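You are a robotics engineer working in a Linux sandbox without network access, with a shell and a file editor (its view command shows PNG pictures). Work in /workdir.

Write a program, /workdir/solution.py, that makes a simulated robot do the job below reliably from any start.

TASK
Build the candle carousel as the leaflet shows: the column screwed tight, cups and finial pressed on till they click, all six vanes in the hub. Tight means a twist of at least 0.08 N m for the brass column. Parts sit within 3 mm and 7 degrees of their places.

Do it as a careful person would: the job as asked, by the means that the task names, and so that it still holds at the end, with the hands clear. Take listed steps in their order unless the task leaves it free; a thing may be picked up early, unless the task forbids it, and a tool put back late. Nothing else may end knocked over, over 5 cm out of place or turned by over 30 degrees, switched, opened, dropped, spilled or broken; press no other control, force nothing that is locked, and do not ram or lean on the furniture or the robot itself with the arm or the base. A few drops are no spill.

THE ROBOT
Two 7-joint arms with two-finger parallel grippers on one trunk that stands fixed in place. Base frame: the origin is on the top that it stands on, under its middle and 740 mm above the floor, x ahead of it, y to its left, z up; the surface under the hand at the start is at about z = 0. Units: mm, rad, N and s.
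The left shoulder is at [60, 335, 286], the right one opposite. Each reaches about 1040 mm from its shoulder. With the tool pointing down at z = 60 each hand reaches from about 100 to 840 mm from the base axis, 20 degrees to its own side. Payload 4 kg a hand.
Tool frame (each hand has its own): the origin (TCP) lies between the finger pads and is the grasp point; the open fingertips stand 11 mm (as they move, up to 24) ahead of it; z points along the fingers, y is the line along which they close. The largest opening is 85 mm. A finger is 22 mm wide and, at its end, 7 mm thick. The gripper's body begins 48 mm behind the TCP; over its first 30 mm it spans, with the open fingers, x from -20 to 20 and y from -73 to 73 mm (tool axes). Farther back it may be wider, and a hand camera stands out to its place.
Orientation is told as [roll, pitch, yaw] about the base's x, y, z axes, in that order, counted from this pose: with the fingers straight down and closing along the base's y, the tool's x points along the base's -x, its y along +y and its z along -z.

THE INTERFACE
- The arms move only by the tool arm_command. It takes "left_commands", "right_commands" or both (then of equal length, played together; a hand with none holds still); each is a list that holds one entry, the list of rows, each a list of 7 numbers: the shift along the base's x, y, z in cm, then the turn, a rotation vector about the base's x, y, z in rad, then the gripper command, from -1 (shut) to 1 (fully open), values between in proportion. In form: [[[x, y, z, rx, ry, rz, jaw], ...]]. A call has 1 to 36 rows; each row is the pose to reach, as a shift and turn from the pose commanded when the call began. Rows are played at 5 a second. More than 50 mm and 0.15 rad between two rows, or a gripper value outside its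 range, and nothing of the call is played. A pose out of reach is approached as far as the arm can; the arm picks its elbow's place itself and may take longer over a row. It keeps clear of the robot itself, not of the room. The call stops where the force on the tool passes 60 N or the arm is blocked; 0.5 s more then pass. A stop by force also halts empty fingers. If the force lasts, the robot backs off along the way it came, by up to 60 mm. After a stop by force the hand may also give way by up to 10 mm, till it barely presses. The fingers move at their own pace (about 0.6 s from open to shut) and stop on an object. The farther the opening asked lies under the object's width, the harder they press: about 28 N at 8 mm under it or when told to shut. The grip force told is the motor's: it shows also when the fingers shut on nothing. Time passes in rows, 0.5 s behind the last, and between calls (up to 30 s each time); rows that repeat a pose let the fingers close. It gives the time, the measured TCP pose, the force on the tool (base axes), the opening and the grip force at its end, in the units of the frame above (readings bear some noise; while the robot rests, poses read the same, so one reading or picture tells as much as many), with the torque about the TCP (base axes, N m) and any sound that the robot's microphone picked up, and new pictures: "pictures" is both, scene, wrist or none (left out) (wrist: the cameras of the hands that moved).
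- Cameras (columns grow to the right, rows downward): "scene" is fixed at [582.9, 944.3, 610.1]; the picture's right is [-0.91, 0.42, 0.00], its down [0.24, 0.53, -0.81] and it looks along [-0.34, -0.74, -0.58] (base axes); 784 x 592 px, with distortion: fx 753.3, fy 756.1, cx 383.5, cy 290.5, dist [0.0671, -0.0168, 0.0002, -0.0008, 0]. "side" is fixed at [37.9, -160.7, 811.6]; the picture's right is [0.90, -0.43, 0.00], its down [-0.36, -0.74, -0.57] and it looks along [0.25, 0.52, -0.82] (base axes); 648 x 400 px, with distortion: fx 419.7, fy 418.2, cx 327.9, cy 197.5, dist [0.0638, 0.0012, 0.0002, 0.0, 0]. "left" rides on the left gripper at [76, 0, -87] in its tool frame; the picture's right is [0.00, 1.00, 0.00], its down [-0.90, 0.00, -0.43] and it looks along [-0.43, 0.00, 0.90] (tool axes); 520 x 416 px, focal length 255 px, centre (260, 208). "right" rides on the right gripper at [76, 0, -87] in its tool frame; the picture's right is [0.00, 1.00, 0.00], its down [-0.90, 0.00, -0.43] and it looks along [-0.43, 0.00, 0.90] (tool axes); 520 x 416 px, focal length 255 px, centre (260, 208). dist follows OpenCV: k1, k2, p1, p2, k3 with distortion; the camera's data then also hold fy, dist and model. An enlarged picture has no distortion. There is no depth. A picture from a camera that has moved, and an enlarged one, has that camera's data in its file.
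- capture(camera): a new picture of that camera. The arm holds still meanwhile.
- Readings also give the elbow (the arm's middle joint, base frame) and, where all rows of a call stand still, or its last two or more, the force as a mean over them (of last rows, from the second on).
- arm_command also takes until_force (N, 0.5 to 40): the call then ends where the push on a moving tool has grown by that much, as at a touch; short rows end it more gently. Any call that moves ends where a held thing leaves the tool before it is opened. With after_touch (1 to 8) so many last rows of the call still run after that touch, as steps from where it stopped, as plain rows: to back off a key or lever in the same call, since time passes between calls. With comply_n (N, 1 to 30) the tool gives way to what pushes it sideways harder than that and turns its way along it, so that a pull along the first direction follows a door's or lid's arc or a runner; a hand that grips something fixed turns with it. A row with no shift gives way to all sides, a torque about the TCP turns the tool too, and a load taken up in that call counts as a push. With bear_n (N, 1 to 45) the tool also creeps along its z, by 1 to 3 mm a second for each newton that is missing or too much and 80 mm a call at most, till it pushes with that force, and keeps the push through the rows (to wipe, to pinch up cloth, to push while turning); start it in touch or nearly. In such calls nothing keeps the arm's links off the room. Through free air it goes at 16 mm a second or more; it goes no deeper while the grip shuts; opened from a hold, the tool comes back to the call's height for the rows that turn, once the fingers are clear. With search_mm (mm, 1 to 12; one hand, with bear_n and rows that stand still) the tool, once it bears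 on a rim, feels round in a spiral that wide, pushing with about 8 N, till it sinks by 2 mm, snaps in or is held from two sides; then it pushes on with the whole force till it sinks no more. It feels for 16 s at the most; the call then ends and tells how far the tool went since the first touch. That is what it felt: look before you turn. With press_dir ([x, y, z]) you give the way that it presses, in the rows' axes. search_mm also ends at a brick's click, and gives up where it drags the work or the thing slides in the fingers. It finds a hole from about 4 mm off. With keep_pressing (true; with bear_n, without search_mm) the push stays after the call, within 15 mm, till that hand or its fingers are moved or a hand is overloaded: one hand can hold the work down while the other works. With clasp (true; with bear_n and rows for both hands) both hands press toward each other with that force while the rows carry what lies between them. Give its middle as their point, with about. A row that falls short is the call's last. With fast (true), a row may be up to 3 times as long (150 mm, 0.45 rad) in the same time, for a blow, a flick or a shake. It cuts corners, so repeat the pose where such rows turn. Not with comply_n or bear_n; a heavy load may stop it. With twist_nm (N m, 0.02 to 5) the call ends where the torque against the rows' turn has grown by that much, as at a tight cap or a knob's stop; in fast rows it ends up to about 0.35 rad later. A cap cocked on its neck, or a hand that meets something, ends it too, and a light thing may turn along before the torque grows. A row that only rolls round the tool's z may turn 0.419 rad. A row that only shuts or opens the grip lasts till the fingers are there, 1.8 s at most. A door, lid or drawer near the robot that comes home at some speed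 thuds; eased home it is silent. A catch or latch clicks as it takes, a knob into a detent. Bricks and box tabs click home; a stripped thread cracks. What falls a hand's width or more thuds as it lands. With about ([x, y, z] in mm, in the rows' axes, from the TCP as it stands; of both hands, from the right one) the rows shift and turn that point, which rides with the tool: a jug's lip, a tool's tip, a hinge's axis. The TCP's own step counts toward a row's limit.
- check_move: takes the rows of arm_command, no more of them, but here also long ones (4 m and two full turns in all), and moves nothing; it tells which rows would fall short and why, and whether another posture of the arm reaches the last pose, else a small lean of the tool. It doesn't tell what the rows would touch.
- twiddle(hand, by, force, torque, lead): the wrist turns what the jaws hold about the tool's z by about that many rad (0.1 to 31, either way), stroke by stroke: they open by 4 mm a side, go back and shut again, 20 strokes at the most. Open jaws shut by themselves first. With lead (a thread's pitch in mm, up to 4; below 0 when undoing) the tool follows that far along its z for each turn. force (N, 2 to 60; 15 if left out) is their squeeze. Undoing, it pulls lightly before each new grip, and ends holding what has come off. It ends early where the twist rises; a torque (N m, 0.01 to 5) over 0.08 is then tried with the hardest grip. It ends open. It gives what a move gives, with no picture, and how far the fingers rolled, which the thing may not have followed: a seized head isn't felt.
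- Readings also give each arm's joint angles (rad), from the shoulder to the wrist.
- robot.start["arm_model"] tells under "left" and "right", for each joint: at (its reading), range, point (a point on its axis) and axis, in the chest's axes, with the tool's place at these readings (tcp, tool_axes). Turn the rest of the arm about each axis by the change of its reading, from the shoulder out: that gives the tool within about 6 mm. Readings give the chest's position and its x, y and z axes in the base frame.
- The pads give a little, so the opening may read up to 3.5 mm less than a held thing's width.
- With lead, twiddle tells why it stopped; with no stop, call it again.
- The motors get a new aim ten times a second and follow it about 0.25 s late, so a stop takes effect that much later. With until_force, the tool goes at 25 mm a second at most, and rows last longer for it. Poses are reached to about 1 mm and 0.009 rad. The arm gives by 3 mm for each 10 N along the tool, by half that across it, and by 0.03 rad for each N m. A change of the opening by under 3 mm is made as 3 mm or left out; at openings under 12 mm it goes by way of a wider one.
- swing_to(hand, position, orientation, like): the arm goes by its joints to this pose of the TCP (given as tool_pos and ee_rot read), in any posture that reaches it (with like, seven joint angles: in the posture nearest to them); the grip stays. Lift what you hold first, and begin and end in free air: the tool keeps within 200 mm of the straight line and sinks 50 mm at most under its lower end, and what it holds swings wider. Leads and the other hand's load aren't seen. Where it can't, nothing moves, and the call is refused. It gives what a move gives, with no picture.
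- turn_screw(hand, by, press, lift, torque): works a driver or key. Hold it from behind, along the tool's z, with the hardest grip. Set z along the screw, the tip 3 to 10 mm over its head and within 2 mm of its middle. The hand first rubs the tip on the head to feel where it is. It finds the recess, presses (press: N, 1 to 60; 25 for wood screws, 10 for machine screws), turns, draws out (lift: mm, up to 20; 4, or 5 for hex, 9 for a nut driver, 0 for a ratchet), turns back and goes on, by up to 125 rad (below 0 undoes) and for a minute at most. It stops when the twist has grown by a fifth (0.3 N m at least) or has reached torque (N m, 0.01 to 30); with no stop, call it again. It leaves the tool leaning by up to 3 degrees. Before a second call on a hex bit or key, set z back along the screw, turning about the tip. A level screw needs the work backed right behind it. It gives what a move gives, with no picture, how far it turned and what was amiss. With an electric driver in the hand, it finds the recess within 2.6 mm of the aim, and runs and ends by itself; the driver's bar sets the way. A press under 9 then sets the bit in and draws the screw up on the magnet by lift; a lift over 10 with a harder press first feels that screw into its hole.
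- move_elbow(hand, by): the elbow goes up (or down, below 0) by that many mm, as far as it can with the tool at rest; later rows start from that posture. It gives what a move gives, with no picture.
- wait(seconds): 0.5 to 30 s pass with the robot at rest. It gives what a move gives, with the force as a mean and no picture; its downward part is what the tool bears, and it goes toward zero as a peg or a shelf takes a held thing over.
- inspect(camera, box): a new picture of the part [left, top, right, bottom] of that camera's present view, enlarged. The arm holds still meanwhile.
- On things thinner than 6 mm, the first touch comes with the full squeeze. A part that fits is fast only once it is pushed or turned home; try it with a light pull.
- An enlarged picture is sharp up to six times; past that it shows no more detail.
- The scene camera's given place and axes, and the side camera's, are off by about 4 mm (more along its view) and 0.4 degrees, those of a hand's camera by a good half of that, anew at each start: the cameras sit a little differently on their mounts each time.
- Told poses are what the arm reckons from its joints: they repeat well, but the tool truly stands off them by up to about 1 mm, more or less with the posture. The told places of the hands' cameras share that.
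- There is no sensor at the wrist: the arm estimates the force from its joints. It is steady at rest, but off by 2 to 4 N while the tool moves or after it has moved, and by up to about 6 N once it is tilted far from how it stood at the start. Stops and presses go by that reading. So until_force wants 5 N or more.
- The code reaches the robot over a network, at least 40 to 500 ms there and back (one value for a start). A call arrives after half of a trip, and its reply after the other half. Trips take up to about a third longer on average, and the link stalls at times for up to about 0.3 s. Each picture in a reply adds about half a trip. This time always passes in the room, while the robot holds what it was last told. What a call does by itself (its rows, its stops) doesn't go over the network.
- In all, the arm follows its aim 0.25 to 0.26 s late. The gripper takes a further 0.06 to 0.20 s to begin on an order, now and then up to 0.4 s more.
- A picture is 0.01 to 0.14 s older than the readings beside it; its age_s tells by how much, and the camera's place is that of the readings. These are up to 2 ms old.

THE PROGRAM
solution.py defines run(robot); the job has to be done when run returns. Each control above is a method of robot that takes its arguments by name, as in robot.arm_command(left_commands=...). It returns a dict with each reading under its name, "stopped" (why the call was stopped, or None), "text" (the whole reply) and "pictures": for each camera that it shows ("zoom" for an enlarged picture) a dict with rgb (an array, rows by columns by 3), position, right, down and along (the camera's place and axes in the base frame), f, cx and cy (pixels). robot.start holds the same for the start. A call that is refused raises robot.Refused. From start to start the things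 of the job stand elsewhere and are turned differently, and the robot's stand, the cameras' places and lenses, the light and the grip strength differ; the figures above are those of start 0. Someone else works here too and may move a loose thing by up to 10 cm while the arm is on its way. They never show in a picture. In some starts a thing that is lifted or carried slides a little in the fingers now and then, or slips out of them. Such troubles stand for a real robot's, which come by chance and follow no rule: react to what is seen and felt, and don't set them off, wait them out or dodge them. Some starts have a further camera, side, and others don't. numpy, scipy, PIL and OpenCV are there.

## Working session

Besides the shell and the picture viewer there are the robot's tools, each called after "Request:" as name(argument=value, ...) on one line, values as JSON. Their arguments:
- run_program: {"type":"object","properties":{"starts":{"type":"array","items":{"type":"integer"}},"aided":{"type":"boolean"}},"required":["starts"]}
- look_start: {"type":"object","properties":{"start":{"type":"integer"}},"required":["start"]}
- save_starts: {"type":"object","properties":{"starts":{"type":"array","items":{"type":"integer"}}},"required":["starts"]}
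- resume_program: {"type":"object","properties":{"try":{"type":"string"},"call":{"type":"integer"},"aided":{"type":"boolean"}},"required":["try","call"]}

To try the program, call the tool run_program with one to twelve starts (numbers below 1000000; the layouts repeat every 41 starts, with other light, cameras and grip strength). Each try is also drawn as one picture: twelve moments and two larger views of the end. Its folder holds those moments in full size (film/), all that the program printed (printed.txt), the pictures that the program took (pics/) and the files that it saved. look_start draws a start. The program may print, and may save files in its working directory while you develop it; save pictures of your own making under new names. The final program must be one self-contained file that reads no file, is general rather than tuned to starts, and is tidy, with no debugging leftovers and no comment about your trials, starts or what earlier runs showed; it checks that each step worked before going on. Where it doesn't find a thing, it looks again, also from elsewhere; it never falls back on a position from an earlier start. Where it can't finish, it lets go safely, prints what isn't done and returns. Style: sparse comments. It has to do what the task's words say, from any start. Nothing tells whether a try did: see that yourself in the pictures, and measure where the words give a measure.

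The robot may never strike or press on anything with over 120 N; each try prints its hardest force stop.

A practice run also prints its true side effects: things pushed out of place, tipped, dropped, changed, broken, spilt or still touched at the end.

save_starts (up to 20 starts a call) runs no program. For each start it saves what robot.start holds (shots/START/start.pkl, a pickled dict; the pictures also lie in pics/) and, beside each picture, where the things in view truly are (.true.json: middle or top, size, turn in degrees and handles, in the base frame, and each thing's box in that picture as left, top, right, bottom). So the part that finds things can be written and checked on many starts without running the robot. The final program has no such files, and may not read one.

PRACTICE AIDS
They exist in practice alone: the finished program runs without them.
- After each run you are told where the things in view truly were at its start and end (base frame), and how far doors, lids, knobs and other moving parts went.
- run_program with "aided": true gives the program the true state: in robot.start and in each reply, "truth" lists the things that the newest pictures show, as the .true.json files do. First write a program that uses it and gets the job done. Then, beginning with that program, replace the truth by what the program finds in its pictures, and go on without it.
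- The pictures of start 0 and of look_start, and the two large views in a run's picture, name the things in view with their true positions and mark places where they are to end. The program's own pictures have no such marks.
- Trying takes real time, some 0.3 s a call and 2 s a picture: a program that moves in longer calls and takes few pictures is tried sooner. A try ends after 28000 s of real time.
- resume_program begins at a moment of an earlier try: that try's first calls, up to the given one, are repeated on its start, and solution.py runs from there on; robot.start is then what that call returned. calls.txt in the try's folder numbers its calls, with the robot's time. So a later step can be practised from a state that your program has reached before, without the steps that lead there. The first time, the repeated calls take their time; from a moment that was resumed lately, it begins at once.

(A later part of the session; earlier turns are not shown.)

```bash
cd /workdir && cat src/b_sight.py
```

```text
# ---------------------------------------------------------------- pictures

# hue, its spread, and the saturation from which a pixel counts in full
COLOURS = {'green': (148, 40, .12), 'red': (3, 20, .45), 'gold': (47, 16, .5), 'wood': (36, 14, .26)}


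def camera_pose(data):
    axes = np.array([data['right'], data['down'], data['along']], float).T
    return frame(data['position'], Rotation.from_matrix(axes).as_matrix())


class Picture:
    def __init__(self, data, pose=None):
        self.rgb = np.asarray(data['rgb'], np.float32)
        pose = camera_pose(data) if pose is None else pose
        self.eye, self.axes = pose[:3, 3], pose[:3, :3]
        self.focal = np.array([data['f'], data.get('fy', data['f'])], float)
        self.centre = np.array([data['cx'], data['cy']], float) - .5
        self.extent = np.array(self.rgb.shape[1::-1])
        if np.any(data.get('dist', 0)):
            K = frame(axes=np.diag([*self.focal, 1]))[:3, :3]
            K[:2, 2] = self.centre
            self.rgb = cv2.undistort(self.rgb, K, np.asarray(data['dist'], float))
        self.cover = []

    def project(self, points):
        local = (np.asarray(points, float) - self.eye) @ self.axes
        return self.centre + self.focal * local[..., :2] / np.maximum(local[..., 2:], 1)

    def rays(self, pixels):
        flat = (np.asarray(pixels, float) - self.centre) / self.focal
        return np.concatenate([flat, np.ones_like(flat[..., :1])], -1) @ self.axes.T

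    def at_height(self, pixels, z):
        rays = self.rays(pixels)
        return self.eye + rays * (z - self.eye[2]) / np.minimum(rays[..., 2:], -1e-3)

    def scale(self, point):
        """Pixels to the millimetre at that point."""
        return self.focal[0] / max((point - self.eye) @ self.axes[:, 2], 1)

    def reach(self, thing, mm):
        """How many pixels an edge may be off; more on a large thing."""
        return max(1.5, round(mm * max(1, thing.shape.size / 55) * self.scale(thing.middle), 1))

    def shows(self, points, others=(), margin=3):
        pixels = self.project(points)
        seen = ((pixels > margin) & (pixels < self.extent - 1 - margin)).all(1)
        for thing in [*self.cover, *others]:
            seen[seen] = ~thing.hides(points[seen], self.eye)
        return seen

    @cached_property
    def edgels(self):
        """Edge points to a fraction of a pixel, in a tree over place and direction."""
        smooth = cv2.GaussianBlur(self.rgb, (0, 0), 1.3)
        gx, gy = (cv2.Sobel(smooth, cv2.CV_32F, *order, scale=1 / 8) for order in ((1, 0), (0, 1)))
        xx, xy, yy = (gx * gx).sum(2), (gx * gy).sum(2), (gy * gy).sum(2)
        angle = np.arctan2(2 * xy, xx - yy) / 2
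        strength = np.sqrt((xx + yy + np.hypot(2 * xy, xx - yy)) / 2)
        strength /= np.sqrt(cv2.GaussianBlur(self.rgb.mean(2), (0, 0), 12) + 15)
        level = strength * 200 / max(np.percentile(strength, 35), 1e-2)
        dx, dy = (np.clip(level * part(angle), -3e4, 3e4).astype(np.int16) for part in (np.cos, np.sin))
        rows, cols = np.nonzero(cv2.Canny(dx, dy, 440, 760, L2gradient=True))
        a = angle[rows, cols]
        normals, places = np.c_[np.cos(a), np.sin(a)], np.c_[cols, rows].astype(float)
        back, here, ahead = (map_coordinates(strength, (places + k * normals).T[::-1], order=1) for k in (-1, 0, 1))
        places += normals * np.clip((back - ahead) / np.minimum(2 * (back - 2 * here + ahead), -1e-9), -1, 1)[:, None]
        return places, np.c_[np.cos(2 * a), np.sin(2 * a)]

    @lru_cache(8)
    def tree(self, reach):
        places, senses = self.edgels
        return cKDTree(np.c_[places / reach, senses * 1.4])

    def match(self, pixels, normals, reach):
        """How well edges of the right direction lie within reach (0 to 1), and which."""
        senses = np.stack([normals[..., 0] ** 2 - normals[..., 1] ** 2, 2 * normals.prod(-1)], -1)
        senses = np.broadcast_to(senses, pixels.shape)
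        miss, index = self.tree(reach).query(np.concatenate([pixels / reach, senses * 1.4], -1),
                                             distance_upper_bound=1)
        return 1 - np.minimum(miss, 1) ** 2, index

    @cached_property
    def tones(self):
        """Hue in degrees and saturation, against the grey of the table."""
        logs = np.log(cv2.GaussianBlur(self.rgb, (0, 0), .7) + 8)
        red, blue = logs[..., 0] - logs[..., 1], logs[..., 2] - logs[..., 1]
        chroma = red - blue / 2 - .866j * blue
        grey = np.append(chroma[abs(chroma) < .14], 0)
        chroma -= np.median(grey.real) + 1j * np.median(grey.imag)
        return np.angle(chroma, deg=True), abs(chroma)

    @lru_cache(8)
    def colour(self, name):
        hue, saturation = self.tones
        middle, width, faint = COLOURS[name]
        near = np.clip((width - abs(wrap(hue - middle, 360))) / (.35 * width), 0, 1)
        return (near * np.clip(2 * saturation / faint - 1, 0, 1)).astype(np.float32)

    def silhouette(self, things, corner=(0, 0), size=None):
        mask = np.zeros(self.extent[::-1] if size is None else (size, size), np.uint8)
        for thing in things:
            for _, rim in self.outlines(thing):
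                cv2.fillConvexPoly(mask, np.round((rim - corner) * 8).astype(np.int32), 1, shift=3)
        return mask

    def outlines(self, thing):
        for piece in thing.shape.pieces:
            pixels = self.project(apply(thing.pose, piece)).astype(np.float32)
            order = cv2.convexHull(pixels, returnPoints=False)[:, 0]
            yield piece[order], pixels[order]

    def edges(self, thing, others=(), step=4):
        """Points on the thing's visible edges, in its own frame, and their normals in the picture."""
        segments = np.concatenate([thing.shape.lines] + [loop(rim) for rim, _ in self.outlines(thing)])
        spans = np.diff(self.project(apply(thing.pose, segments)), axis=1)[:, 0]
        lengths = norm(spans, axis=1) + 1e-9
        points, k = along(segments, lengths, max(min(step, lengths.sum() / 150), lengths.sum() / 900))
        seen = self.shows(apply(thing.pose, points), [thing, *others])
        return points[seen], unit(spans[k][seen])[:, ::-1] * [1, -1]


def nudge(thing, change, axes=np.eye(3)):
    """The thing shifted along the axes and turned about its middle."""
    about = frame(thing.middle, axes)
    return Thing(thing.shape, about @ shift(*change[:3]) @ turn(*change[3:]) @ inv(about) @ thing.pose)


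def agreement(picture, thing, others=()):
    """The share of the thing's edges that the picture bears out."""
    points, normals = picture.edges(thing, others)
    fit, _ = picture.match(picture.project(apply(thing.pose, points)), normals, picture.reach(thing, .6))
    return fit.sum() / (len(points) + 10)


def sweep(picture, thing, others, spread, axes):
    """The best pose on a grid of shifts and turns."""
    step = max(max(spread[:3]) / 8, .5)
    steps = [step] * 3 + [2 * step / thing.shape.size] * 3
    ranges = [np.arange(-int(s / d), int(s / d) + 1) * d for s, d in zip(spread, steps)]
    grid, best = box(*ranges[:3]), (-1, None)
    reach = max(2, round(1.2 * step * picture.scale(thing.middle)))
    for rotation in box(*ranges[3:]):
        turned = nudge(thing, [0, 0, 0, *rotation], axes)
        points, normals = picture.edges(turned, others, 8)
        keep = slice(None, None, len(points) // 150 + 1)
        pixels = picture.project(apply(turned.pose, points[keep]) + (grid @ axes.T)[:, None])
        score = picture.match(pixels, normals[keep], reach)[0].sum(1) / (len(points[keep]) + 10)
        score *= 1 - .1 * norm(grid, axis=1) / (max(spread[:3]) + 1) - .2 * norm(rotation)
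        if score.max() > best[0]:
            best = score.max(), nudge(turned, [*grid[score.argmax()], 0, 0, 0], axes)
    return best[1]


def refine(pictures, thing, others, sigma, axes=np.eye(3), reaches=(1.6, 1.1, .8, .6, .6)):
    """The thing moved so that its edges lie best on those of the pictures."""
    change, sigma = np.zeros(6), np.maximum(sigma, 1e-5)
    steps = np.diag([.1] * 3 + [.002] * 3)
    for reach in reaches:
        rows, sides = [np.diag(1 / sigma)], [-change / sigma]
        now, *nudged = [nudge(thing, change + step, axes) for step in (0, *steps)]
        for picture in pictures:
            points, normals = picture.edges(now, others)
            pixels = picture.project(apply(now.pose, points))
            fit, index = picture.match(pixels, normals, max(2, picture.reach(thing, reach)))
            points, normals, pixels, index, fit = (v[fit > 0] for v in (points, normals, pixels, index, fit))
            slopes = [((picture.project(apply(t.pose, points)) - pixels) * normals).sum(1) for t in nudged]
            weight = fit / (.6 * picture.scale(thing.middle)) * np.sqrt(60 / max(len(fit), 60))
            rows.append(np.array(slopes).T / steps.sum(1) * weight[:, None])
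            sides.append(((picture.edgels[0][index] - pixels) * normals).sum(1) * weight)
        change += np.linalg.lstsq(np.vstack(rows), np.concatenate(sides), rcond=None)[0]
    return nudge(thing, change, axes)


def measure(picture, thing, others=(), spread=(5, 5, 0, 0, 0, .12), sigma=(5, 5, 0, 0, 0, .2), axes=np.eye(3)):
    """The thing's pose fitted to the picture, and how well it agrees.

    The search goes as far as spread in each shift and turn; sigma tells how freely they then give.
    """
    shape, level = thing.shape, np.array([1, 1, 1, 1, 1, 0])
    round_on = thing.shape.period < np.pi and abs(thing.pose[:3, 2] @ axes[:, 2]) > .99
    found = sweep(picture, thing, others, spread * level if round_on else spread, axes)
    if round_on and shape.period and spread[5] > 1:
        found = refine([picture], found, others, sigma * level, axes, (1.6, 1))
        turns = np.arange(-shape.period / 2, shape.period / 2, 2 * DEG)
        found = max((Thing(shape, found.pose @ turn(z=a)) for a in turns), key=lambda t: agreement(picture, t, others))
    found = refine([picture], found, others, sigma * level if round_on and not shape.period else sigma, axes)
    return found.pose, agreement(picture, found, others)


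def fill(picture, thing, others=()):
    """The share of the thing's visible area that has its colour."""
    in_front = [other for other in others if other.hides(thing.skin(), picture.eye).any()]
    area = picture.silhouette([thing]) > picture.silhouette(picture.cover + in_front)
    return (picture.colour(thing.shape.colour)[area].sum() + 5) / (area.sum() + 10)


def sightings(picture, shape, rest, period, hidden):
    """Places where the picture has the silhouette of that shape in that resting pose, with scores."""
    colour = picture.colour(shape.colour) * (1 - hidden)
    height = apply(rest, shape.middle)[2]
    centred = shift(*-apply(rest, shape.middle)[:2]) @ rest
    cell = int(np.clip(shape.size * picture.focal[0] / picture.eye[2] / 2, 8, 40))
    coarse = cv2.blur(colour, (cell, cell))[cell // 2::cell, cell // 2::cell]
    found = []
    for seed in np.argwhere(coarse > .15)[:, ::-1] * cell + cell // 2:
        ground = picture.at_height(seed, height)
        if not in_workspace(ground):
            continue
        half = int(shape.size * picture.scale(ground) * 1.4) + 5
        size, span = 2 * half + 1, 2 * (half + cell // 2 + 1) + 1
        patch = cv2.getRectSubPix(colour + .25 * hidden, (span, span), tuple(map(float, seed)))
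        best = (0,)
        for yaw in np.arange(0, period, 10 * DEG) if period else [0]:
            pose = shift(*ground[:2]) @ turn(z=yaw) @ centred
            inside = picture.silhouette([Thing(shape, pose)], seed - half, size).astype(np.float32)
            border = cv2.dilate(inside, np.ones((7, 7))) - inside
            scores = cv2.matchTemplate(patch, inside / (inside.sum() + 1) - border / (border.sum() + 1), cv2.TM_CCORR)
            _, score, _, place = cv2.minMaxLoc(scores)
            if score > best[0]:
                moved = picture.at_height(seed + place - (span - size) / 2, height) - ground
                best = (score, Thing(shape, shift(*moved) @ pose))
        if best[0] > .4:
            found.append(best)
    distinct = []
    for score, thing in sorted(found, key=lambda f: -f[0]):
        if all(norm(thing.middle - other.middle) > min(12, shape.size) for _, other in distinct):
            distinct.append((score, thing))
    return distinct


def evidence(picture, shape, known):
    """How much each pixel speaks for or against a part of that kind besides the known things."""
    kin = ('gold', 'wood') if shape.colour in ('gold', 'wood') else (shape.colour,)
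    alike = picture.silhouette(picture.cover + [t for t in known if t.shape.colour in (None, *kin)])
    rim = 2 * int(picture.focal[0] / 160) + 1
    cost = .35 - .25 * picture.silhouette(known)
    return np.float32((picture.colour(shape.colour) * (.65 + cost) - cost) * (1 - cv2.dilate(alike, np.ones((rim, rim)))))


def patches(picture, shape, known):
    """The middles of the patches that might be such a part, in pixels."""
    mask = cv2.morphologyEx(np.uint8(evidence(picture, shape, known) > .1), cv2.MORPH_CLOSE, np.ones((3, 3)))
    _, _, stats, middles = cv2.connectedComponentsWithStats(mask)
    found = []
    for (_, _, width, height, area), middle in zip(stats[1:], middles[1:]):
        ground = picture.at_height(middle, 10)
        scale = picture.scale(ground)
        if in_workspace(ground) and area > 7 * shape.size * scale ** 2 and max(width, height) < 4.5 * shape.size * scale:
            found.append(middle)
    return found


def triangulate(first, pixels_a, second, pixels_b):
    """Where the rays through the pixels of two pictures meet, and by how much they miss each other."""
    a, b = unit(first.rays(pixels_a)), unit(second.rays(pixels_b))
    across, step = np.cross(a, b), second.eye - first.eye
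    depth = (np.cross(step, b) * across).sum(1) / ((across ** 2).sum(1) + 1e-9)
    return first.eye + a * depth[:, None], abs(unit(across) @ step)


def free_fit(pictures, shape, middle, known):
    """The pose of a part that lies anyhow round that point, from several pictures, and how well it agrees."""
    weights = [evidence(picture, shape, known) / picture.scale(middle) ** 2 for picture in pictures]
    others = [t for t in known if norm(t.middle - middle) < 200]

    def covers(thing):
        return sum(w[picture.silhouette([thing]) > 0].sum() for picture, w in zip(pictures, weights))

    def climb(thing):
        best = covers(thing)
        for step in (6, 6, 4, 4, 2.5, 1.5, 1):
            for change in np.diag([step] * 3 + [1.5 * step / shape.size] * 3):
                for trial in (nudge(thing, change), nudge(thing, -change)):
                    if trial.bottom() > min(-3, thing.bottom()) and (score := covers(trial)) > best:
                        best, thing = score, trial
        return thing

    def best_starts(attitudes, count):
        starts = [Thing(shape, shift(*middle) @ turn(z=yaw * DEG) @ attitude @ shift(*-shape.skin().mean(0)))
                  for yaw, attitude in product(range(0, 360, 15), attitudes)]
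        distinct, axes = [], slice(0 if shape is VANE else 2, 3)
        for thing in sorted(starts, key=covers, reverse=True):
            if len(distinct) < count and all(norm(thing.pose[:3, axes] - t.pose[:3, axes]) > .6 for t in distinct):
                distinct.append(nudge(thing, [0, 0, max(0, -thing.bottom()), 0, 0, 0]))
        return distinct

    if shape is VANE:
        starts = best_starts([turn(y=p * DEG) @ turn(x=r * DEG) for p in (-30, 0, 30) for r in range(0, 360, 30)], 14)
        starts += best_starts([turn(*between(down, -UP)) for down in VANE_RESTS] + [np.eye(4)], 6)
    else:
        starts = best_starts([turn(y=pitch * DEG) for pitch in range(0, 181, 30)], 16)
    climbed = [climb(thing) for thing in starts]
    most = max(1, *map(covers, climbed))

    def polish(pose, reaches=(3, 3, 2, 2, 1.4, 1, .7, .6)):
        thing = refine(pictures, Thing(shape, pose), others, (3, 3, 3, .3, .3, .3), reaches=reaches)
        agrees = np.mean([agreement(picture, thing, others) for picture in pictures])
        return agrees + .3 * covers(thing) / most + min(0, thing.bottom() + 2.5) / 30, agrees, thing

    # A part that is turned over looks much the same, so the best fits are tried that way too.
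    pivot = shift(36, 0, 24.5) if shape is VANE else shift(*shape.middle)
    flips = [turn(x=k * np.pi / 2) for k in (range(4) if shape is VANE else (0, 2))] + [turn(y=np.pi), turn(z=np.pi)]
    fits = sorted((polish(thing.pose) for thing in climbed), key=lambda fit: -fit[0])
    fits += [polish(fit[2].pose @ pivot @ flip @ inv(pivot)) for fit in fits[:4] for flip in flips]
    ray = unit(middle - np.mean([picture.eye for picture in pictures], 0))
    for _ in range(2):
        best = max(fits, key=lambda fit: fit[0])
        steps = np.r_[2.5 * best[2].pose[:3, :3].T, [4 * ray, 8 * ray]]
        fits = [best] + [polish(shift(*step) @ best[2].pose, (1.6, 1.4, 1, .7, .6)) for step in (*steps, *-steps)]
    _, agrees, thing = max(fits, key=lambda fit: fit[0])
    return thing, agrees


def find_leaflet(pictures):
    """The leaning leaflet, as a sheet that is brighter than what is round it; None if there is no such."""
    greys = [np.where(p.silhouette(p.cover), np.nan, np.log(p.rgb.mean(2) + 8)) for p in pictures]

    def best(places, yaws, band):
        rims = [apply(SHEET_FACE, [(0, -y, 200), (0, -y, z), (0, 0, z), (0, y, z), (0, y, 200)])
                for y, z in ((210 - band, band), (210 + band, -band))]
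        rims = np.array([np.linspace(rim[:-1], rim[1:], 12).reshape(-1, 3) for rim in rims])
        scores = np.zeros((len(yaws), len(places)))
        for (k, yaw), (picture, grey) in product(enumerate(yaws), zip(pictures, greys)):
            pixels = picture.project(apply(turn(z=yaw), rims) + places[:, None, None])
            inside, outside = map_coordinates(grey, pixels.T[::-1], order=0, cval=np.nan).transpose(1, 0, 2)
            scores[k] += np.nansum(np.clip(inside - outside, -.2, .2), 0)
        k, i = np.unravel_index(scores.argmax(), scores.shape)
        return places[i], yaws[k]

    facing = bearing(-pictures[0].axes[:, 2])
    place, yaw = best(box(*[range(*ends, 14) for ends in WORKSPACE.T], [0]), facing + np.arange(-60, 61, 4) * DEG, 16)
    place, yaw = best(place + box(range(-21, 22, 3), range(-21, 22, 3), [0]), yaw + np.arange(-6, 7) * DEG, 4)
    sheet = refine(pictures, Thing(SHEET, shift(*place) @ turn(z=yaw)), (), (3, 3, 0, 0, 0, .02), reaches=(1, .8, .6))
    if sorted(agreement(picture, sheet) for picture in pictures)[-2] > .25:
        return Thing(EASEL, sheet.pose)
```

```bash
cd /workdir && cat src/c_arm.py
```

```text
# ---------------------------------------------------------------- arms

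UPPER_ARM, FOREARM, WRIST = 420.8, 314.3, 309.5


class Mishap(Exception):
    """Something went wrong that a fresh look, near that place, and another go may mend."""

    def __init__(self, text, near=None):
        super().__init__(text)
        self.near = near


def tool_pose(point, yaw, lean=0):
    return shift(*point) @ turn(z=yaw) @ FINGERS_DOWN @ turn(y=lean)


def lean_and_yaw(pose):
    lean = between(-UP, pose[:3, 2])
    return lean, bearing(-(turn(*-lean) @ pose)[:3, 0])


def slant(pose):
    """How far the fingers point away from straight down."""
    return np.pi - tilt(pose)


def backed(tool, part):
    """The tool drawn back along its axis till the fingertips are clear of the part."""
    nearest = min(apply(inv(tool), member.corners())[:, 2].min() for member in part.family())
    return tool @ shift(z=min(nearest - 38, -30))


class Arm:
    def __init__(self, robot, side):
        self.robot, self.side, start = robot, side, robot.start
        joints = start['arm_model'][side]['point']
        self.shoulder = np.add(start['chest position'], [*joints[0][:2], joints[1][2]])
        self.asked, self.load, self.sounds, self.misses = 85, None, '', 0
        self.note(start)
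        self.lens, self.home = start['pictures'][side], self.joints
        self.mount = inv(self.pose) @ camera_pose(self.lens)
        self.calibrated = self.staying = False

    def note(self, reply):
        axes = Rotation.from_euler('xyz', reply[f'{self.side}_ee_rot']).as_matrix()
        self.pose = frame(reply[f'{self.side}_tool_pos'], axes) @ FINGERS_DOWN
        self.opening, self.elbow = reply[f'{self.side}_opening'], np.array(reply[f'{self.side}_elbow'])
        self.joints = list(reply[f'{self.side}_joint angles'])
        self.sounds += str(reply.get('heard', ''))
        if self.load and (self.opening < self.held_at / 3 or 'left the tool' in (reply['stopped'] or '')):
            part, self.load = self.held()[0], None
            raise Mishap(f'the {part.shape.name} slipped out of the fingers', part.middle)
        return reply

    def hold(self, thing):
        self.load, self.held_at, self.misses = Thing(thing.shape, inv(self.pose) @ thing.pose), self.opening, 0

    def held(self, pose=None):
        pose = self.pose if pose is None else pose
        return [Thing(self.load.shape, pose @ self.load.pose)] if self.load else []

    def wrist(self, pose):
        return apply(pose, (0, 0, -WRIST)) - self.shoulder

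    def forearm(self, pose):
        """The direction from the elbow to the wrist, with the elbow up."""
        wrist = self.wrist(pose)
        dip = np.arccos(np.clip((FOREARM ** 2 + wrist @ wrist - UPPER_ARM ** 2) / (2 * FOREARM * norm(wrist)), -1, 1))
        return np.cos(dip) * unit(wrist) + np.sin(dip) * np.cross(unit(np.cross(UP, wrist)), unit(wrist))

    def limbs(self, pose, opening):
        wrist, limbs = apply(pose, (0, 0, -WRIST)), [Thing(hand(round(opening), True), pose)]
        if wrist[2] < 360:
            limbs.append(Thing(LOWER_ARM, shift(*wrist) @ turn(*between(UP, -self.forearm(pose)))))
        return limbs

    def bend(self, pose):
        """By how much the wrist bends, and to which side; 0 is the usual side, toward the shoulder."""
        forearm, side = self.forearm(pose), unit(np.cross(UP, self.wrist(pose)))
        return np.arccos(forearm @ pose[:3, 2]), bearing([np.cross(side, forearm) @ pose[:3, 2], side @ pose[:3, 2]])

    def roll(self, pose):
        """How far the last joint stands from the middle of its range."""
        return wrap(lean_and_yaw(pose)[1] - bearing(self.wrist(pose)) - np.pi)

    def slack(self, point):
        """How far inside the arm's reach a point lies, with the fingers down."""
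        span = norm(point + WRIST * UP - self.shoulder)
        return min(span - 249, 724 - span)

    def reaches(self, pose, most_roll=160 * DEG):
        return (249 < norm(self.wrist(pose)) < 724 and abs(self.roll(pose)) <= most_roll
                and self.bend(pose)[0] < 114 * DEG)

    def mark(self, tool, opening, clearance, back=40, lift=20):
        """Rates a pose of the hand by the room round it and behind it; below 0 it is of no use."""
        poses = [tool, tool @ shift(z=-back)]
        if not all(map(self.reaches, (*poses, shift(z=lift) @ tool))) or Thing(hand(round(opening)), tool).bottom() < 1:
            return -99
        room = min(clearance(*self.limbs(p, opening)) for p in poses[:1 + (slant(tool) > .1)])
        return min(room, 12) - 1 - abs(self.roll(tool)) / 3

    def strain(self, pose):
        """How far the arm is from the middle of its ranges."""
        bend, side = self.bend(pose)
        return norm([self.roll(pose) / 2.5, (norm(self.wrist(pose)) - 490) / 200, bend - .9, side / 1.6]) ** 2

    def way(self, a, b, step=40, angle=.13):
        """Poses from a to b; the hand turns the way round that its last joint allows."""
        (lean_a, yaw_a), (lean_b, yaw_b) = lean_and_yaw(a), lean_and_yaw(b)
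        yaw = wrap(yaw_b - yaw_a)
        if abs(yaw) > .2:
            yaw = self.roll(b) - self.roll(a) + wrap(bearing(self.wrist(b)) - bearing(self.wrist(a)))
        move, lean = b[:3, 3] - a[:3, 3], lean_b - lean_a
        count = int(max(norm(move) / step, (abs(yaw) + norm(lean)) / angle)) + 1
        return [shift(*a[:3, 3] + t * move) @ turn(*lean_a + t * lean) @ turn(z=yaw_a + t * yaw) @ FINGERS_DOWN
                for t in np.arange(1, count + 1) / count]

    def rows(self, poses):
        turns = Rotation.from_matrix([p[:3, :3] @ self.pose[:3, :3].T for p in poses]).as_rotvec()
        for k in range(1, len(turns)):
            if norm(turns[k] - turns[k - 1]) > np.pi:
                turns[k] -= 2 * np.pi * unit(turns[k])
        shifts = [(p[:3, 3] - self.pose[:3, 3]) / 10 for p in poses]
        return np.c_[shifts, turns, np.full(len(poses), self.asked / 42.5 - 1)].tolist()

    def allows(self, *goals):
        poses = [p for a, b in zip((self.pose, *goals), goals) for p in self.way(a, b, 90, .5)]
        reply = self.robot.check_move(**{f'{self.side}_commands': [self.rows(poses)]})
        return 'every row is in reach' in reply['text']

    def play(self, poses, **options):
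        """Runs through the poses; tells why the arm was stopped, if it was."""
        while poses:
            rows = list(takewhile(lambda row: norm(row[3:6]) < 3, self.rows(poses[:36])))
            reply = self.note(self.robot.arm_command(**{f'{self.side}_commands': [rows]}, **options))
            if reply['stopped']:
                return reply['stopped']
            poses = poses[len(rows):]

    def move(self, *goals, step=None):
        """Goes through the goals. Where the wrist changes sides the elbow swings out, so it is raised on the way."""
        step = step or (25 if self.load else 40)
        poses = [p for a, b in zip((self.pose, *goals), goals) if a is not b for p in [*self.way(a, b, step), b]]
        while poses:
            swing = abs(wrap(np.diff([self.bend(pose)[1] for pose in (self.pose, *poses)]))).cumsum()
            count = max(2, np.searchsorted(swing, .7))
            stopped, poses = self.play(poses[:count]), poses[count:]
            if stopped or poses:
                self.raise_elbow()
            if stopped:
                raise Mishap(f'the {self.side} arm was stopped: {stopped}')

    def raise_elbow(self):
        if abs((self.elbow - self.shoulder) @ unit(np.cross(UP, self.wrist(self.pose)))) > 70:
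            self.note(self.robot.move_elbow(hand=self.side, by=200))

    def error(self, goal):
        """How far the fingertips are from where they should be."""
        return norm(apply(self.pose, (0, 0, 30)) - apply(goal, (0, 0, 30)))

    def settle(self, goal):
        for _ in range(4):
            self.move(goal, step=20)
            if self.error(goal) < .45:
                break

    def feel(self, goal, force, step=4):
        """Goes to the goal unless it touches something first."""
        return bool(self.play([*self.way(self.pose, goal, step), goal], until_force=force))

    def grip(self, opening):
        self.asked = opening
        if opening:
            self.load = None
        self.play([self.pose])

    def picture(self, data, pose):
        picture = Picture(data, pose @ self.mount)
        picture.cover = [Thing(fingers(round(self.opening)), pose), *self.held(pose)]
        return picture

    def look(self, points=None, margin=8):
        """A picture of the hand's camera, enlarged round the points."""
        if points is None:
            return self.picture(self.robot.capture(camera=self.side)['pictures'][self.side], self.pose)
        whole = self.picture(self.lens, self.pose)
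        pixels = np.clip(whole.project(points), 0, whole.extent)
        half = np.ptp(pixels, axis=0) / 2 + margin * whole.scale(np.mean(points, 0))
        half = whole.extent * np.clip((half / whole.extent).max(), .11, .5)
        middle = np.clip((pixels.min(0) + pixels.max(0)) / 2, half, whole.extent - half)
        corners = [int(round(v)) for v in (*middle - half, *middle + half)]
        return self.picture(self.robot.inspect(camera=self.side, box=corners)['pictures']['zoom'], self.pose)

    def calibrate(self):
        """Finds where the camera truly sits, from the pads in its picture."""
        pads = Thing(pad_sides(85.2), self.pose)
        picture = self.look(pads.corners())
        picture.cover = []
        seen, agrees = measure(picture, pads, (), (8, 7, 9, 0, 0, 0), (3, 3, 3, 0, 0, 0), self.pose[:3, :3])
        if agrees > .6:
            self.mount, self.calibrated = inv(seen) @ self.pose @ self.mount, True
```

```bash
cd /workdir && cat src/d_bench.py
```

```text
# ---------------------------------------------------------------- what is on the table

COUNTS = {BASE: 1, COLUMN: 1, CUP: 3, CANDLE: 3, HUB: 1, FINIAL: 1, VANE: 6}
RACKED = {CANDLE: shift(z=5), VANE: shift(z=8) @ turn(y=2 * DEG)}

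VIEWS = {'left': [(290, 450, 360, -45, -12), (375, 535, 360, -45, -12), (330, 470, 330, -135, 0),
                  (480, 480, 330, -60, 0), (400, 400, 350, -225, 0), (330, 280, 340, -135, 0)],
         'right': [(170, 110, 280, -135, 0), (120, 110, 240, -45, 0), (250, 160, 330, -225, 0)]}
PARKING = {'left': tool_pose((350, 600, 340), -45 * DEG), 'right': tool_pose((190, -110, 360), -90 * DEG)}


class Bench:
    """Keeps track of the things on the table and moves the hands among them."""

    def __init__(self, robot):
        self.left, self.right = self.arms = Arm(robot, 'left'), Arm(robot, 'right')
        self.fixtures = [Thing(PEDESTAL, shift(*arm.shoulder[:2])) for arm in self.arms]
        self.loose, self.racks, self.leaflet, self.ground = [], [], None, None
        self.base, self.hint, self.chance = Thing(BASE, np.eye(4)), None, np.random.default_rng(0)

    def things(self, but=()):
        known = [member for thing in self.loose for member in thing.family()]
        return [t for t in known + self.racks + self.fixtures + [self.leaflet] if t and t not in but]

    def other(self, arm):
        return self.right if arm is self.left else self.left

    def missing(self, shape):
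        known = self.loose + self.base.family()[1:] + self.left.held() + self.right.held()
        return COUNTS[shape] - sum(thing.shape is shape for thing in known)

    def screens(self, thing):
        """What may hide parts of the thing."""
        foot = thing.pose[:3, 3]
        racked = thing.shape in RACKED and tilt(thing.pose) < .1 and 2 < foot[2] < 12
        near = [t for t in self.things(but=[thing]) if norm(t.middle - thing.middle) < 200]
        return near + ([rack(foot, foot + thing.pose[:3, 1] / 100)] if racked else [])

    # ------------------------------------------------------------ moving

    def room(self, but=(), extra=()):
        """A function that tells how far some bodies stay from everything else."""
        points = np.vstack([t.skin() for t in self.things([self.leaflet, *but]) + list(extra)])

        def clearance(*bodies):
            gaps = [body.gap(points) for body in bodies]
            if self.leaflet:
                # Behind the leaflet there may be a wall.
                gaps += [self.leaflet.gap(body.skin()) - 4 for body in bodies]
                gaps += [apply(inv(self.leaflet.pose), body.corners())[:, 0].min() - EASEL.low[0] for body in bodies]
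            return min(gaps)
        return clearance

    def route(self, arm, goal, opening, then=()):
        """The corners of the shortest way to the goal that is clear and in reach, or None."""
        other = self.other(arm)
        if goal is not PARKING[arm.side] and not other.staying:
            self.park(other)
        clearance = self.room(extra=[Thing(hand(round(other.opening)), other.pose), *other.held()])

        def gap(pose, width=opening):
            if not arm.reaches(pose, np.pi):
                return -99
            bodies = arm.limbs(pose, width) + arm.held(pose)
            return min(clearance(*bodies), *(body.bottom() + 7 for body in bodies))

        def exits(pose, width, most=9):
            least, found = min(most, gap(pose, width) - 2), [(0, pose)]
            inward = unit(2 * UP - unit(arm.wrist(pose) * (1, 1, 0)))
            for way in [UP] + [-pose[:3, 2]] * int(slant(pose) > .1) + [inward] * int(norm(arm.wrist(pose)) > 650):
                steps = ((far, shift(*far * way) @ pose) for far in (12, 25, 50, 80, 120, 170, 230))
                found += takewhile(lambda step: gap(step[1], width) > least, steps)
            found = [step for step in found if min(gap(step[1]), gap(step[1], width)) > 9]
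            if self.hint is None or not found:
                return found
            return [step for step in found if step[1][2, 3] >= min(225, max(s[1][2, 3] for s in found))]

        starts = exits(arm.pose, arm.opening) or exits(arm.pose, arm.opening, -2)
        pairs = sorted(product(starts, exits(goal, opening)), key=lambda pair: pair[0][0] + pair[1][0])
        clear = ([a, b, goal] for (_, a), (_, b) in pairs if all(gap(p) > 9 for p in arm.way(a, b, 15, .15)))
        return next((corners for corners in islice(clear, 0, 24, 3) if arm.allows(*corners, *then)), None)

    def travel(self, arm, goal, opening=None):
        width = arm.opening if opening is None else opening
        corners = self.route(arm, goal, width)
        if not corners:
            self.park(arm, afresh=True)
            corners = self.route(arm, goal, width)
        if not corners:
            raise Mishap(f'the {arm.side} hand has no clear way')
        if opening not in (None, arm.asked):
            arm.move(corners.pop(0))
            arm.grip(opening)
        arm.move(*corners)
        arm.raise_elbow()
        if arm.error(goal) > 1.5:
            arm.move(goal)
        if arm.error(goal) > 8:
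            raise Mishap(f'the {arm.side} hand fell short')

    def parked(self, arm):
        return arm.error(PARKING[arm.side]) < 30

    def park(self, arm, afresh=False):
        """Takes the arm out of the way; where no straight way will do, by its joints and high up."""
        goal = PARKING[arm.side]
        if self.parked(arm) and not afresh:
            return
        arm.raise_elbow()
        corners = self.route(arm, goal, arm.opening)
        if corners:
            arm.move(*corners)
        else:
            top = shift(*-60 * arm.pose[:3, 2]) @ arm.pose
            arm.move(top, shift(*-80 * unit(arm.wrist(top)[:2]), max(0, 380 - top[2, 3])) @ top)
            if arm.pose[2, 3] < 300:
                raise Mishap(f'the {arm.side} hand has no clear way')
        if not corners or arm.joints[5] * arm.home[5] < 0:
            angles = Rotation.from_matrix((goal @ FINGERS_DOWN)[:3, :3]).as_euler('xyz').tolist()
            arm.note(arm.robot.swing_to(hand=arm.side, position=goal[:3, 3].tolist(), orientation=angles, like=arm.home))
        arm.raise_elbow()

    # ------------------------------------------------------------ looking

    def rounds(self, *arms):
        return [(arm, tool_pose((x, y, z), yaw * DEG, lean * DEG))
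                for arm in arms for x, y, z, yaw, lean in VIEWS[arm.side]]

    def views_of(self, point):
        """Arms and poses that look at a place from four sides."""
        for side in np.array([135, -45, 45, -135]) * DEG:
            pose = shift(*point[:2]) @ turn(z=side) @ tool_pose((45, 0, 255), np.pi)
            for arm in sorted(self.arms, key=self.parked):
                if not arm.load and arm.mark(pose, 85, self.room(), 0, 0) > 8 and self.route(arm, pose, 85):
                    yield arm, pose
                    break

    def view(self, arm, pose):
        self.travel(arm, pose, None if arm.load else 85)
        if not arm.calibrated and not arm.load:
            arm.calibrate()
        return arm.look()

    def survey(self):
        """Finds the leaflet, the parts and the stretch of table that they stand on."""
        for arm in self.arms:
            arm.move(shift(z=max(0, 360 - arm.pose[2, 3])) @ arm.pose)
        for arm in reversed(self.arms):
            arm.move(PARKING[arm.side])
            arm.raise_elbow()
            arm.home = arm.joints
        pictures = []
        for arm, pose in self.rounds(self.left):
            pictures.append(self.view(arm, pose))
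            self.leaflet = find_leaflet(pictures) if len(pictures) > 1 else None
            if self.leaflet:
                break
        shapes = [shape for shape in COUNTS if shape is not VANE]
        self.take_in(self.left, pictures[-1], shapes)
        self.search(shapes, self.rounds(self.left, self.right))
        self.search([VANE], self.rounds(self.right, self.left))
        if len(self.loose) < 5:
            raise Mishap('the parts are not in sight')
        self.ground = ConvexHull([thing.middle[:2] for thing in self.loose]).equations

    def search(self, shapes, views):
        """Goes through the views till all parts of these shapes are known."""
        views = iter(views)
        while any(map(self.missing, shapes)) and (view := next(views, None)):
            picture = self.view(*view)
            self.take_in(view[0], picture, shapes)
            if self.hint is not None:
                self.find_strays(view[0], picture, [shape for shape in shapes if shape is not BASE])

    def take_in(self, arm, picture, shapes):
        """Forgets what is no longer in its place, and adds the missing parts that stand upright in the picture."""
        for thing in list(self.loose):
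            others = self.screens(thing)
            if picture.shows(thing.skin(), others).mean() > .6 and fill(picture, thing, others) < .1:
                self.loose.remove(thing)
        hidden = picture.silhouette(picture.cover + self.things()).astype(np.float32)
        found, closeups = [], []
        for shape in filter(self.missing, shapes):
            rest = RACKED.get(shape, np.eye(4))
            visible = shape.above(20 - rest[2, 3]) if shape in RACKED else shape
            found += [(score, Thing(shape, thing.pose)) for score, thing in
                      sightings(picture, visible, rest, (shape is VANE) * 2 * np.pi, hidden)[:self.missing(shape) * 2 + 4]]
        for _, thing in sorted(found, key=lambda f: -f[0]):
            skin = thing.skin()
            if not self.missing(thing.shape) or any(t.gap(skin) < -1 for t in self.things(but=self.racks)):
                continue
            if thing.shape in RACKED and self.hint is not None and all(r.gap(skin) > 0 for r in self.racks):
                continue
            if picture.shows(skin).mean() > .6:
                closeup = next((c for c in closeups if (abs(c.project(skin) / c.extent - .5) < .48).all()
                                and c.scale(thing.middle) * thing.shape.size > 35), None)
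                if closeup is None:
                    closeups.append(closeup := arm.look(skin, 25))
                self.add(closeup, thing)

    def add(self, picture, thing):
        if thing.shape is BASE:
            self.base.move_to(shift(*thing.pose[:2, 3]) @ turn(z=bearing(self.base.pose[:3, 0])))
            thing = self.base
        least = .45 if self.hint is None or thing is self.base else .55
        if not self.confirm(picture, thing, least, spread=(7, 7, 0, 0, 0, .25 if thing.shape is VANE else np.pi)):
            return
        if thing is self.base:
            turns = [Thing(thing.whole().shape, thing.pose @ turn(z=k * BASE.period)) for k in range(3)]
            thing.move_to(max(turns, key=lambda t: agreement(picture, t) + .04 * (t is turns[0])).pose)
        if fill(picture, thing, self.screens(thing)) > .15:
            for other in self.loose:
                if thing.shape in RACKED and other.shape is thing.shape and apart(thing.pose, other.pose) < 70:
                    self.racks.append(rack(other.pose[:3, 3], thing.pose[:3, 3]))
            self.loose.append(thing)

    def stations(self, arm, point):
        """Two more poses to look at a point from, roughly square to each other from where the hand is."""
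        around, clearance = point + ring(25, 0, 8), self.room()

        def merit(offset):
            pose = shift(*offset) @ arm.pose
            return arm.picture(arm.lens, pose).shows(around, self.things()).sum() - norm(pose[:3, 3] - point) / 300

        offsets = [offset for offset in sorted(ring(100, 0, 12), key=merit, reverse=True)
                   if arm.mark(shift(*offset) @ arm.pose, 85, clearance, 0, 0) > 8]
        square = [offset for offset in offsets if abs(unit(offset) @ unit(offsets[0])) < .6]
        return [pose for pose in (shift(*offset) @ arm.pose for offset in offsets[:1] + square[:1]) if arm.allows(pose)]

    def find_strays(self, arm, picture, shapes):
        """Measures, from three sides, what has the colour of a missing part and lies anyhow."""
        spots = [(shape, pixel, picture.at_height(pixel, 10))
                 for shape in filter(self.missing, shapes) for pixel in patches(picture, shape, self.things())]
        spots = sorted(spots, key=lambda spot: norm(spot[2][:2] - self.hint[:2]))[:3]
        stations = self.stations(arm, spots[0][2]) if spots else []
        if not stations:
            return

        def closeup(shape, point):
            return arm.look([point], 1.5 * shape.size + 10)

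        firsts = [closeup(shape, point) for shape, _, point in spots]
        second, leads = self.view(arm, stations[0]), []
        for (shape, pixel, _), first in zip(spots, firsts):
            if again := patches(second, shape, self.things()):
                points, miss = triangulate(picture, [pixel], second, again)
                miss[abs(points[:, 2] - 100) > 125] = 99
                if miss.min() < shape.size / 2:
                    middle = points[miss.argmin()]
                    leads.append((shape, middle, [first, closeup(shape, middle)]))
        if leads and stations[1:]:
            self.travel(arm, stations[1])
        for shape, middle, pictures in leads:
            if self.missing(shape):
                pictures += [closeup(shape, middle) for _ in stations[1:]]
                thing, agrees = free_fit(pictures, shape, middle, self.things())
                if agrees > .42 and all(norm(t.middle - thing.middle) > 6 for t in self.things()):
                    self.adopt(thing, np.mean([picture.eye for picture in pictures], 0))

    def adopt(self, thing, eye):
        """Notes a stray part, set exactly on the table, a rack or the base if it nearly is."""
        resting = norm(to_rest(thing)) < .09
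        settled, ray = nudge(thing, [0, 0, 0, *to_rest(thing) * resting]), thing.middle - eye
        thing.doubt = 1
        for level in (0, 20):
            if abs(settled.bottom() - level) < 4.5:
                thing = nudge(settled, [*ray * (level - settled.bottom()) / ray[2], 0, 0, 0])
                thing.doubt = .2 if resting else .6
        self.loose.append(thing)

    def confirm(self, picture, thing, least, **how):
        """Measures the thing in the picture; False if it is not there."""
        model, others = thing, self.screens(thing)
        if thing is self.base:
            model, others = thing.whole(), [t for t in others if t not in thing.family(but=HUB)]
        pose, agrees = measure(picture, model, others, **how)
        if agrees > least:
            thing.move_to(pose)
        return agrees > least

    def check(self, arm, thing, picture=None):
        """Measures a thing from close by."""
        picture = picture or arm.look(thing.corners())
        wobble = .05 * (1 if thing.shape is HUB and thing not in self.loose else thing.doubt)
        spin = np.pi if thing.shape is HUB and tilt(thing.pose) < .12 else .1
        if not self.confirm(picture, thing, .38, spread=(5, 5, 0, 0, 0, spin),
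                            sigma=(5, 5, 2.5 * thing.doubt, wobble, wobble, .2)):
            self.loose.remove(thing if thing in self.loose else self.base)
            raise Mishap(f'the {thing.shape.name} is not where it was', thing.middle)
```

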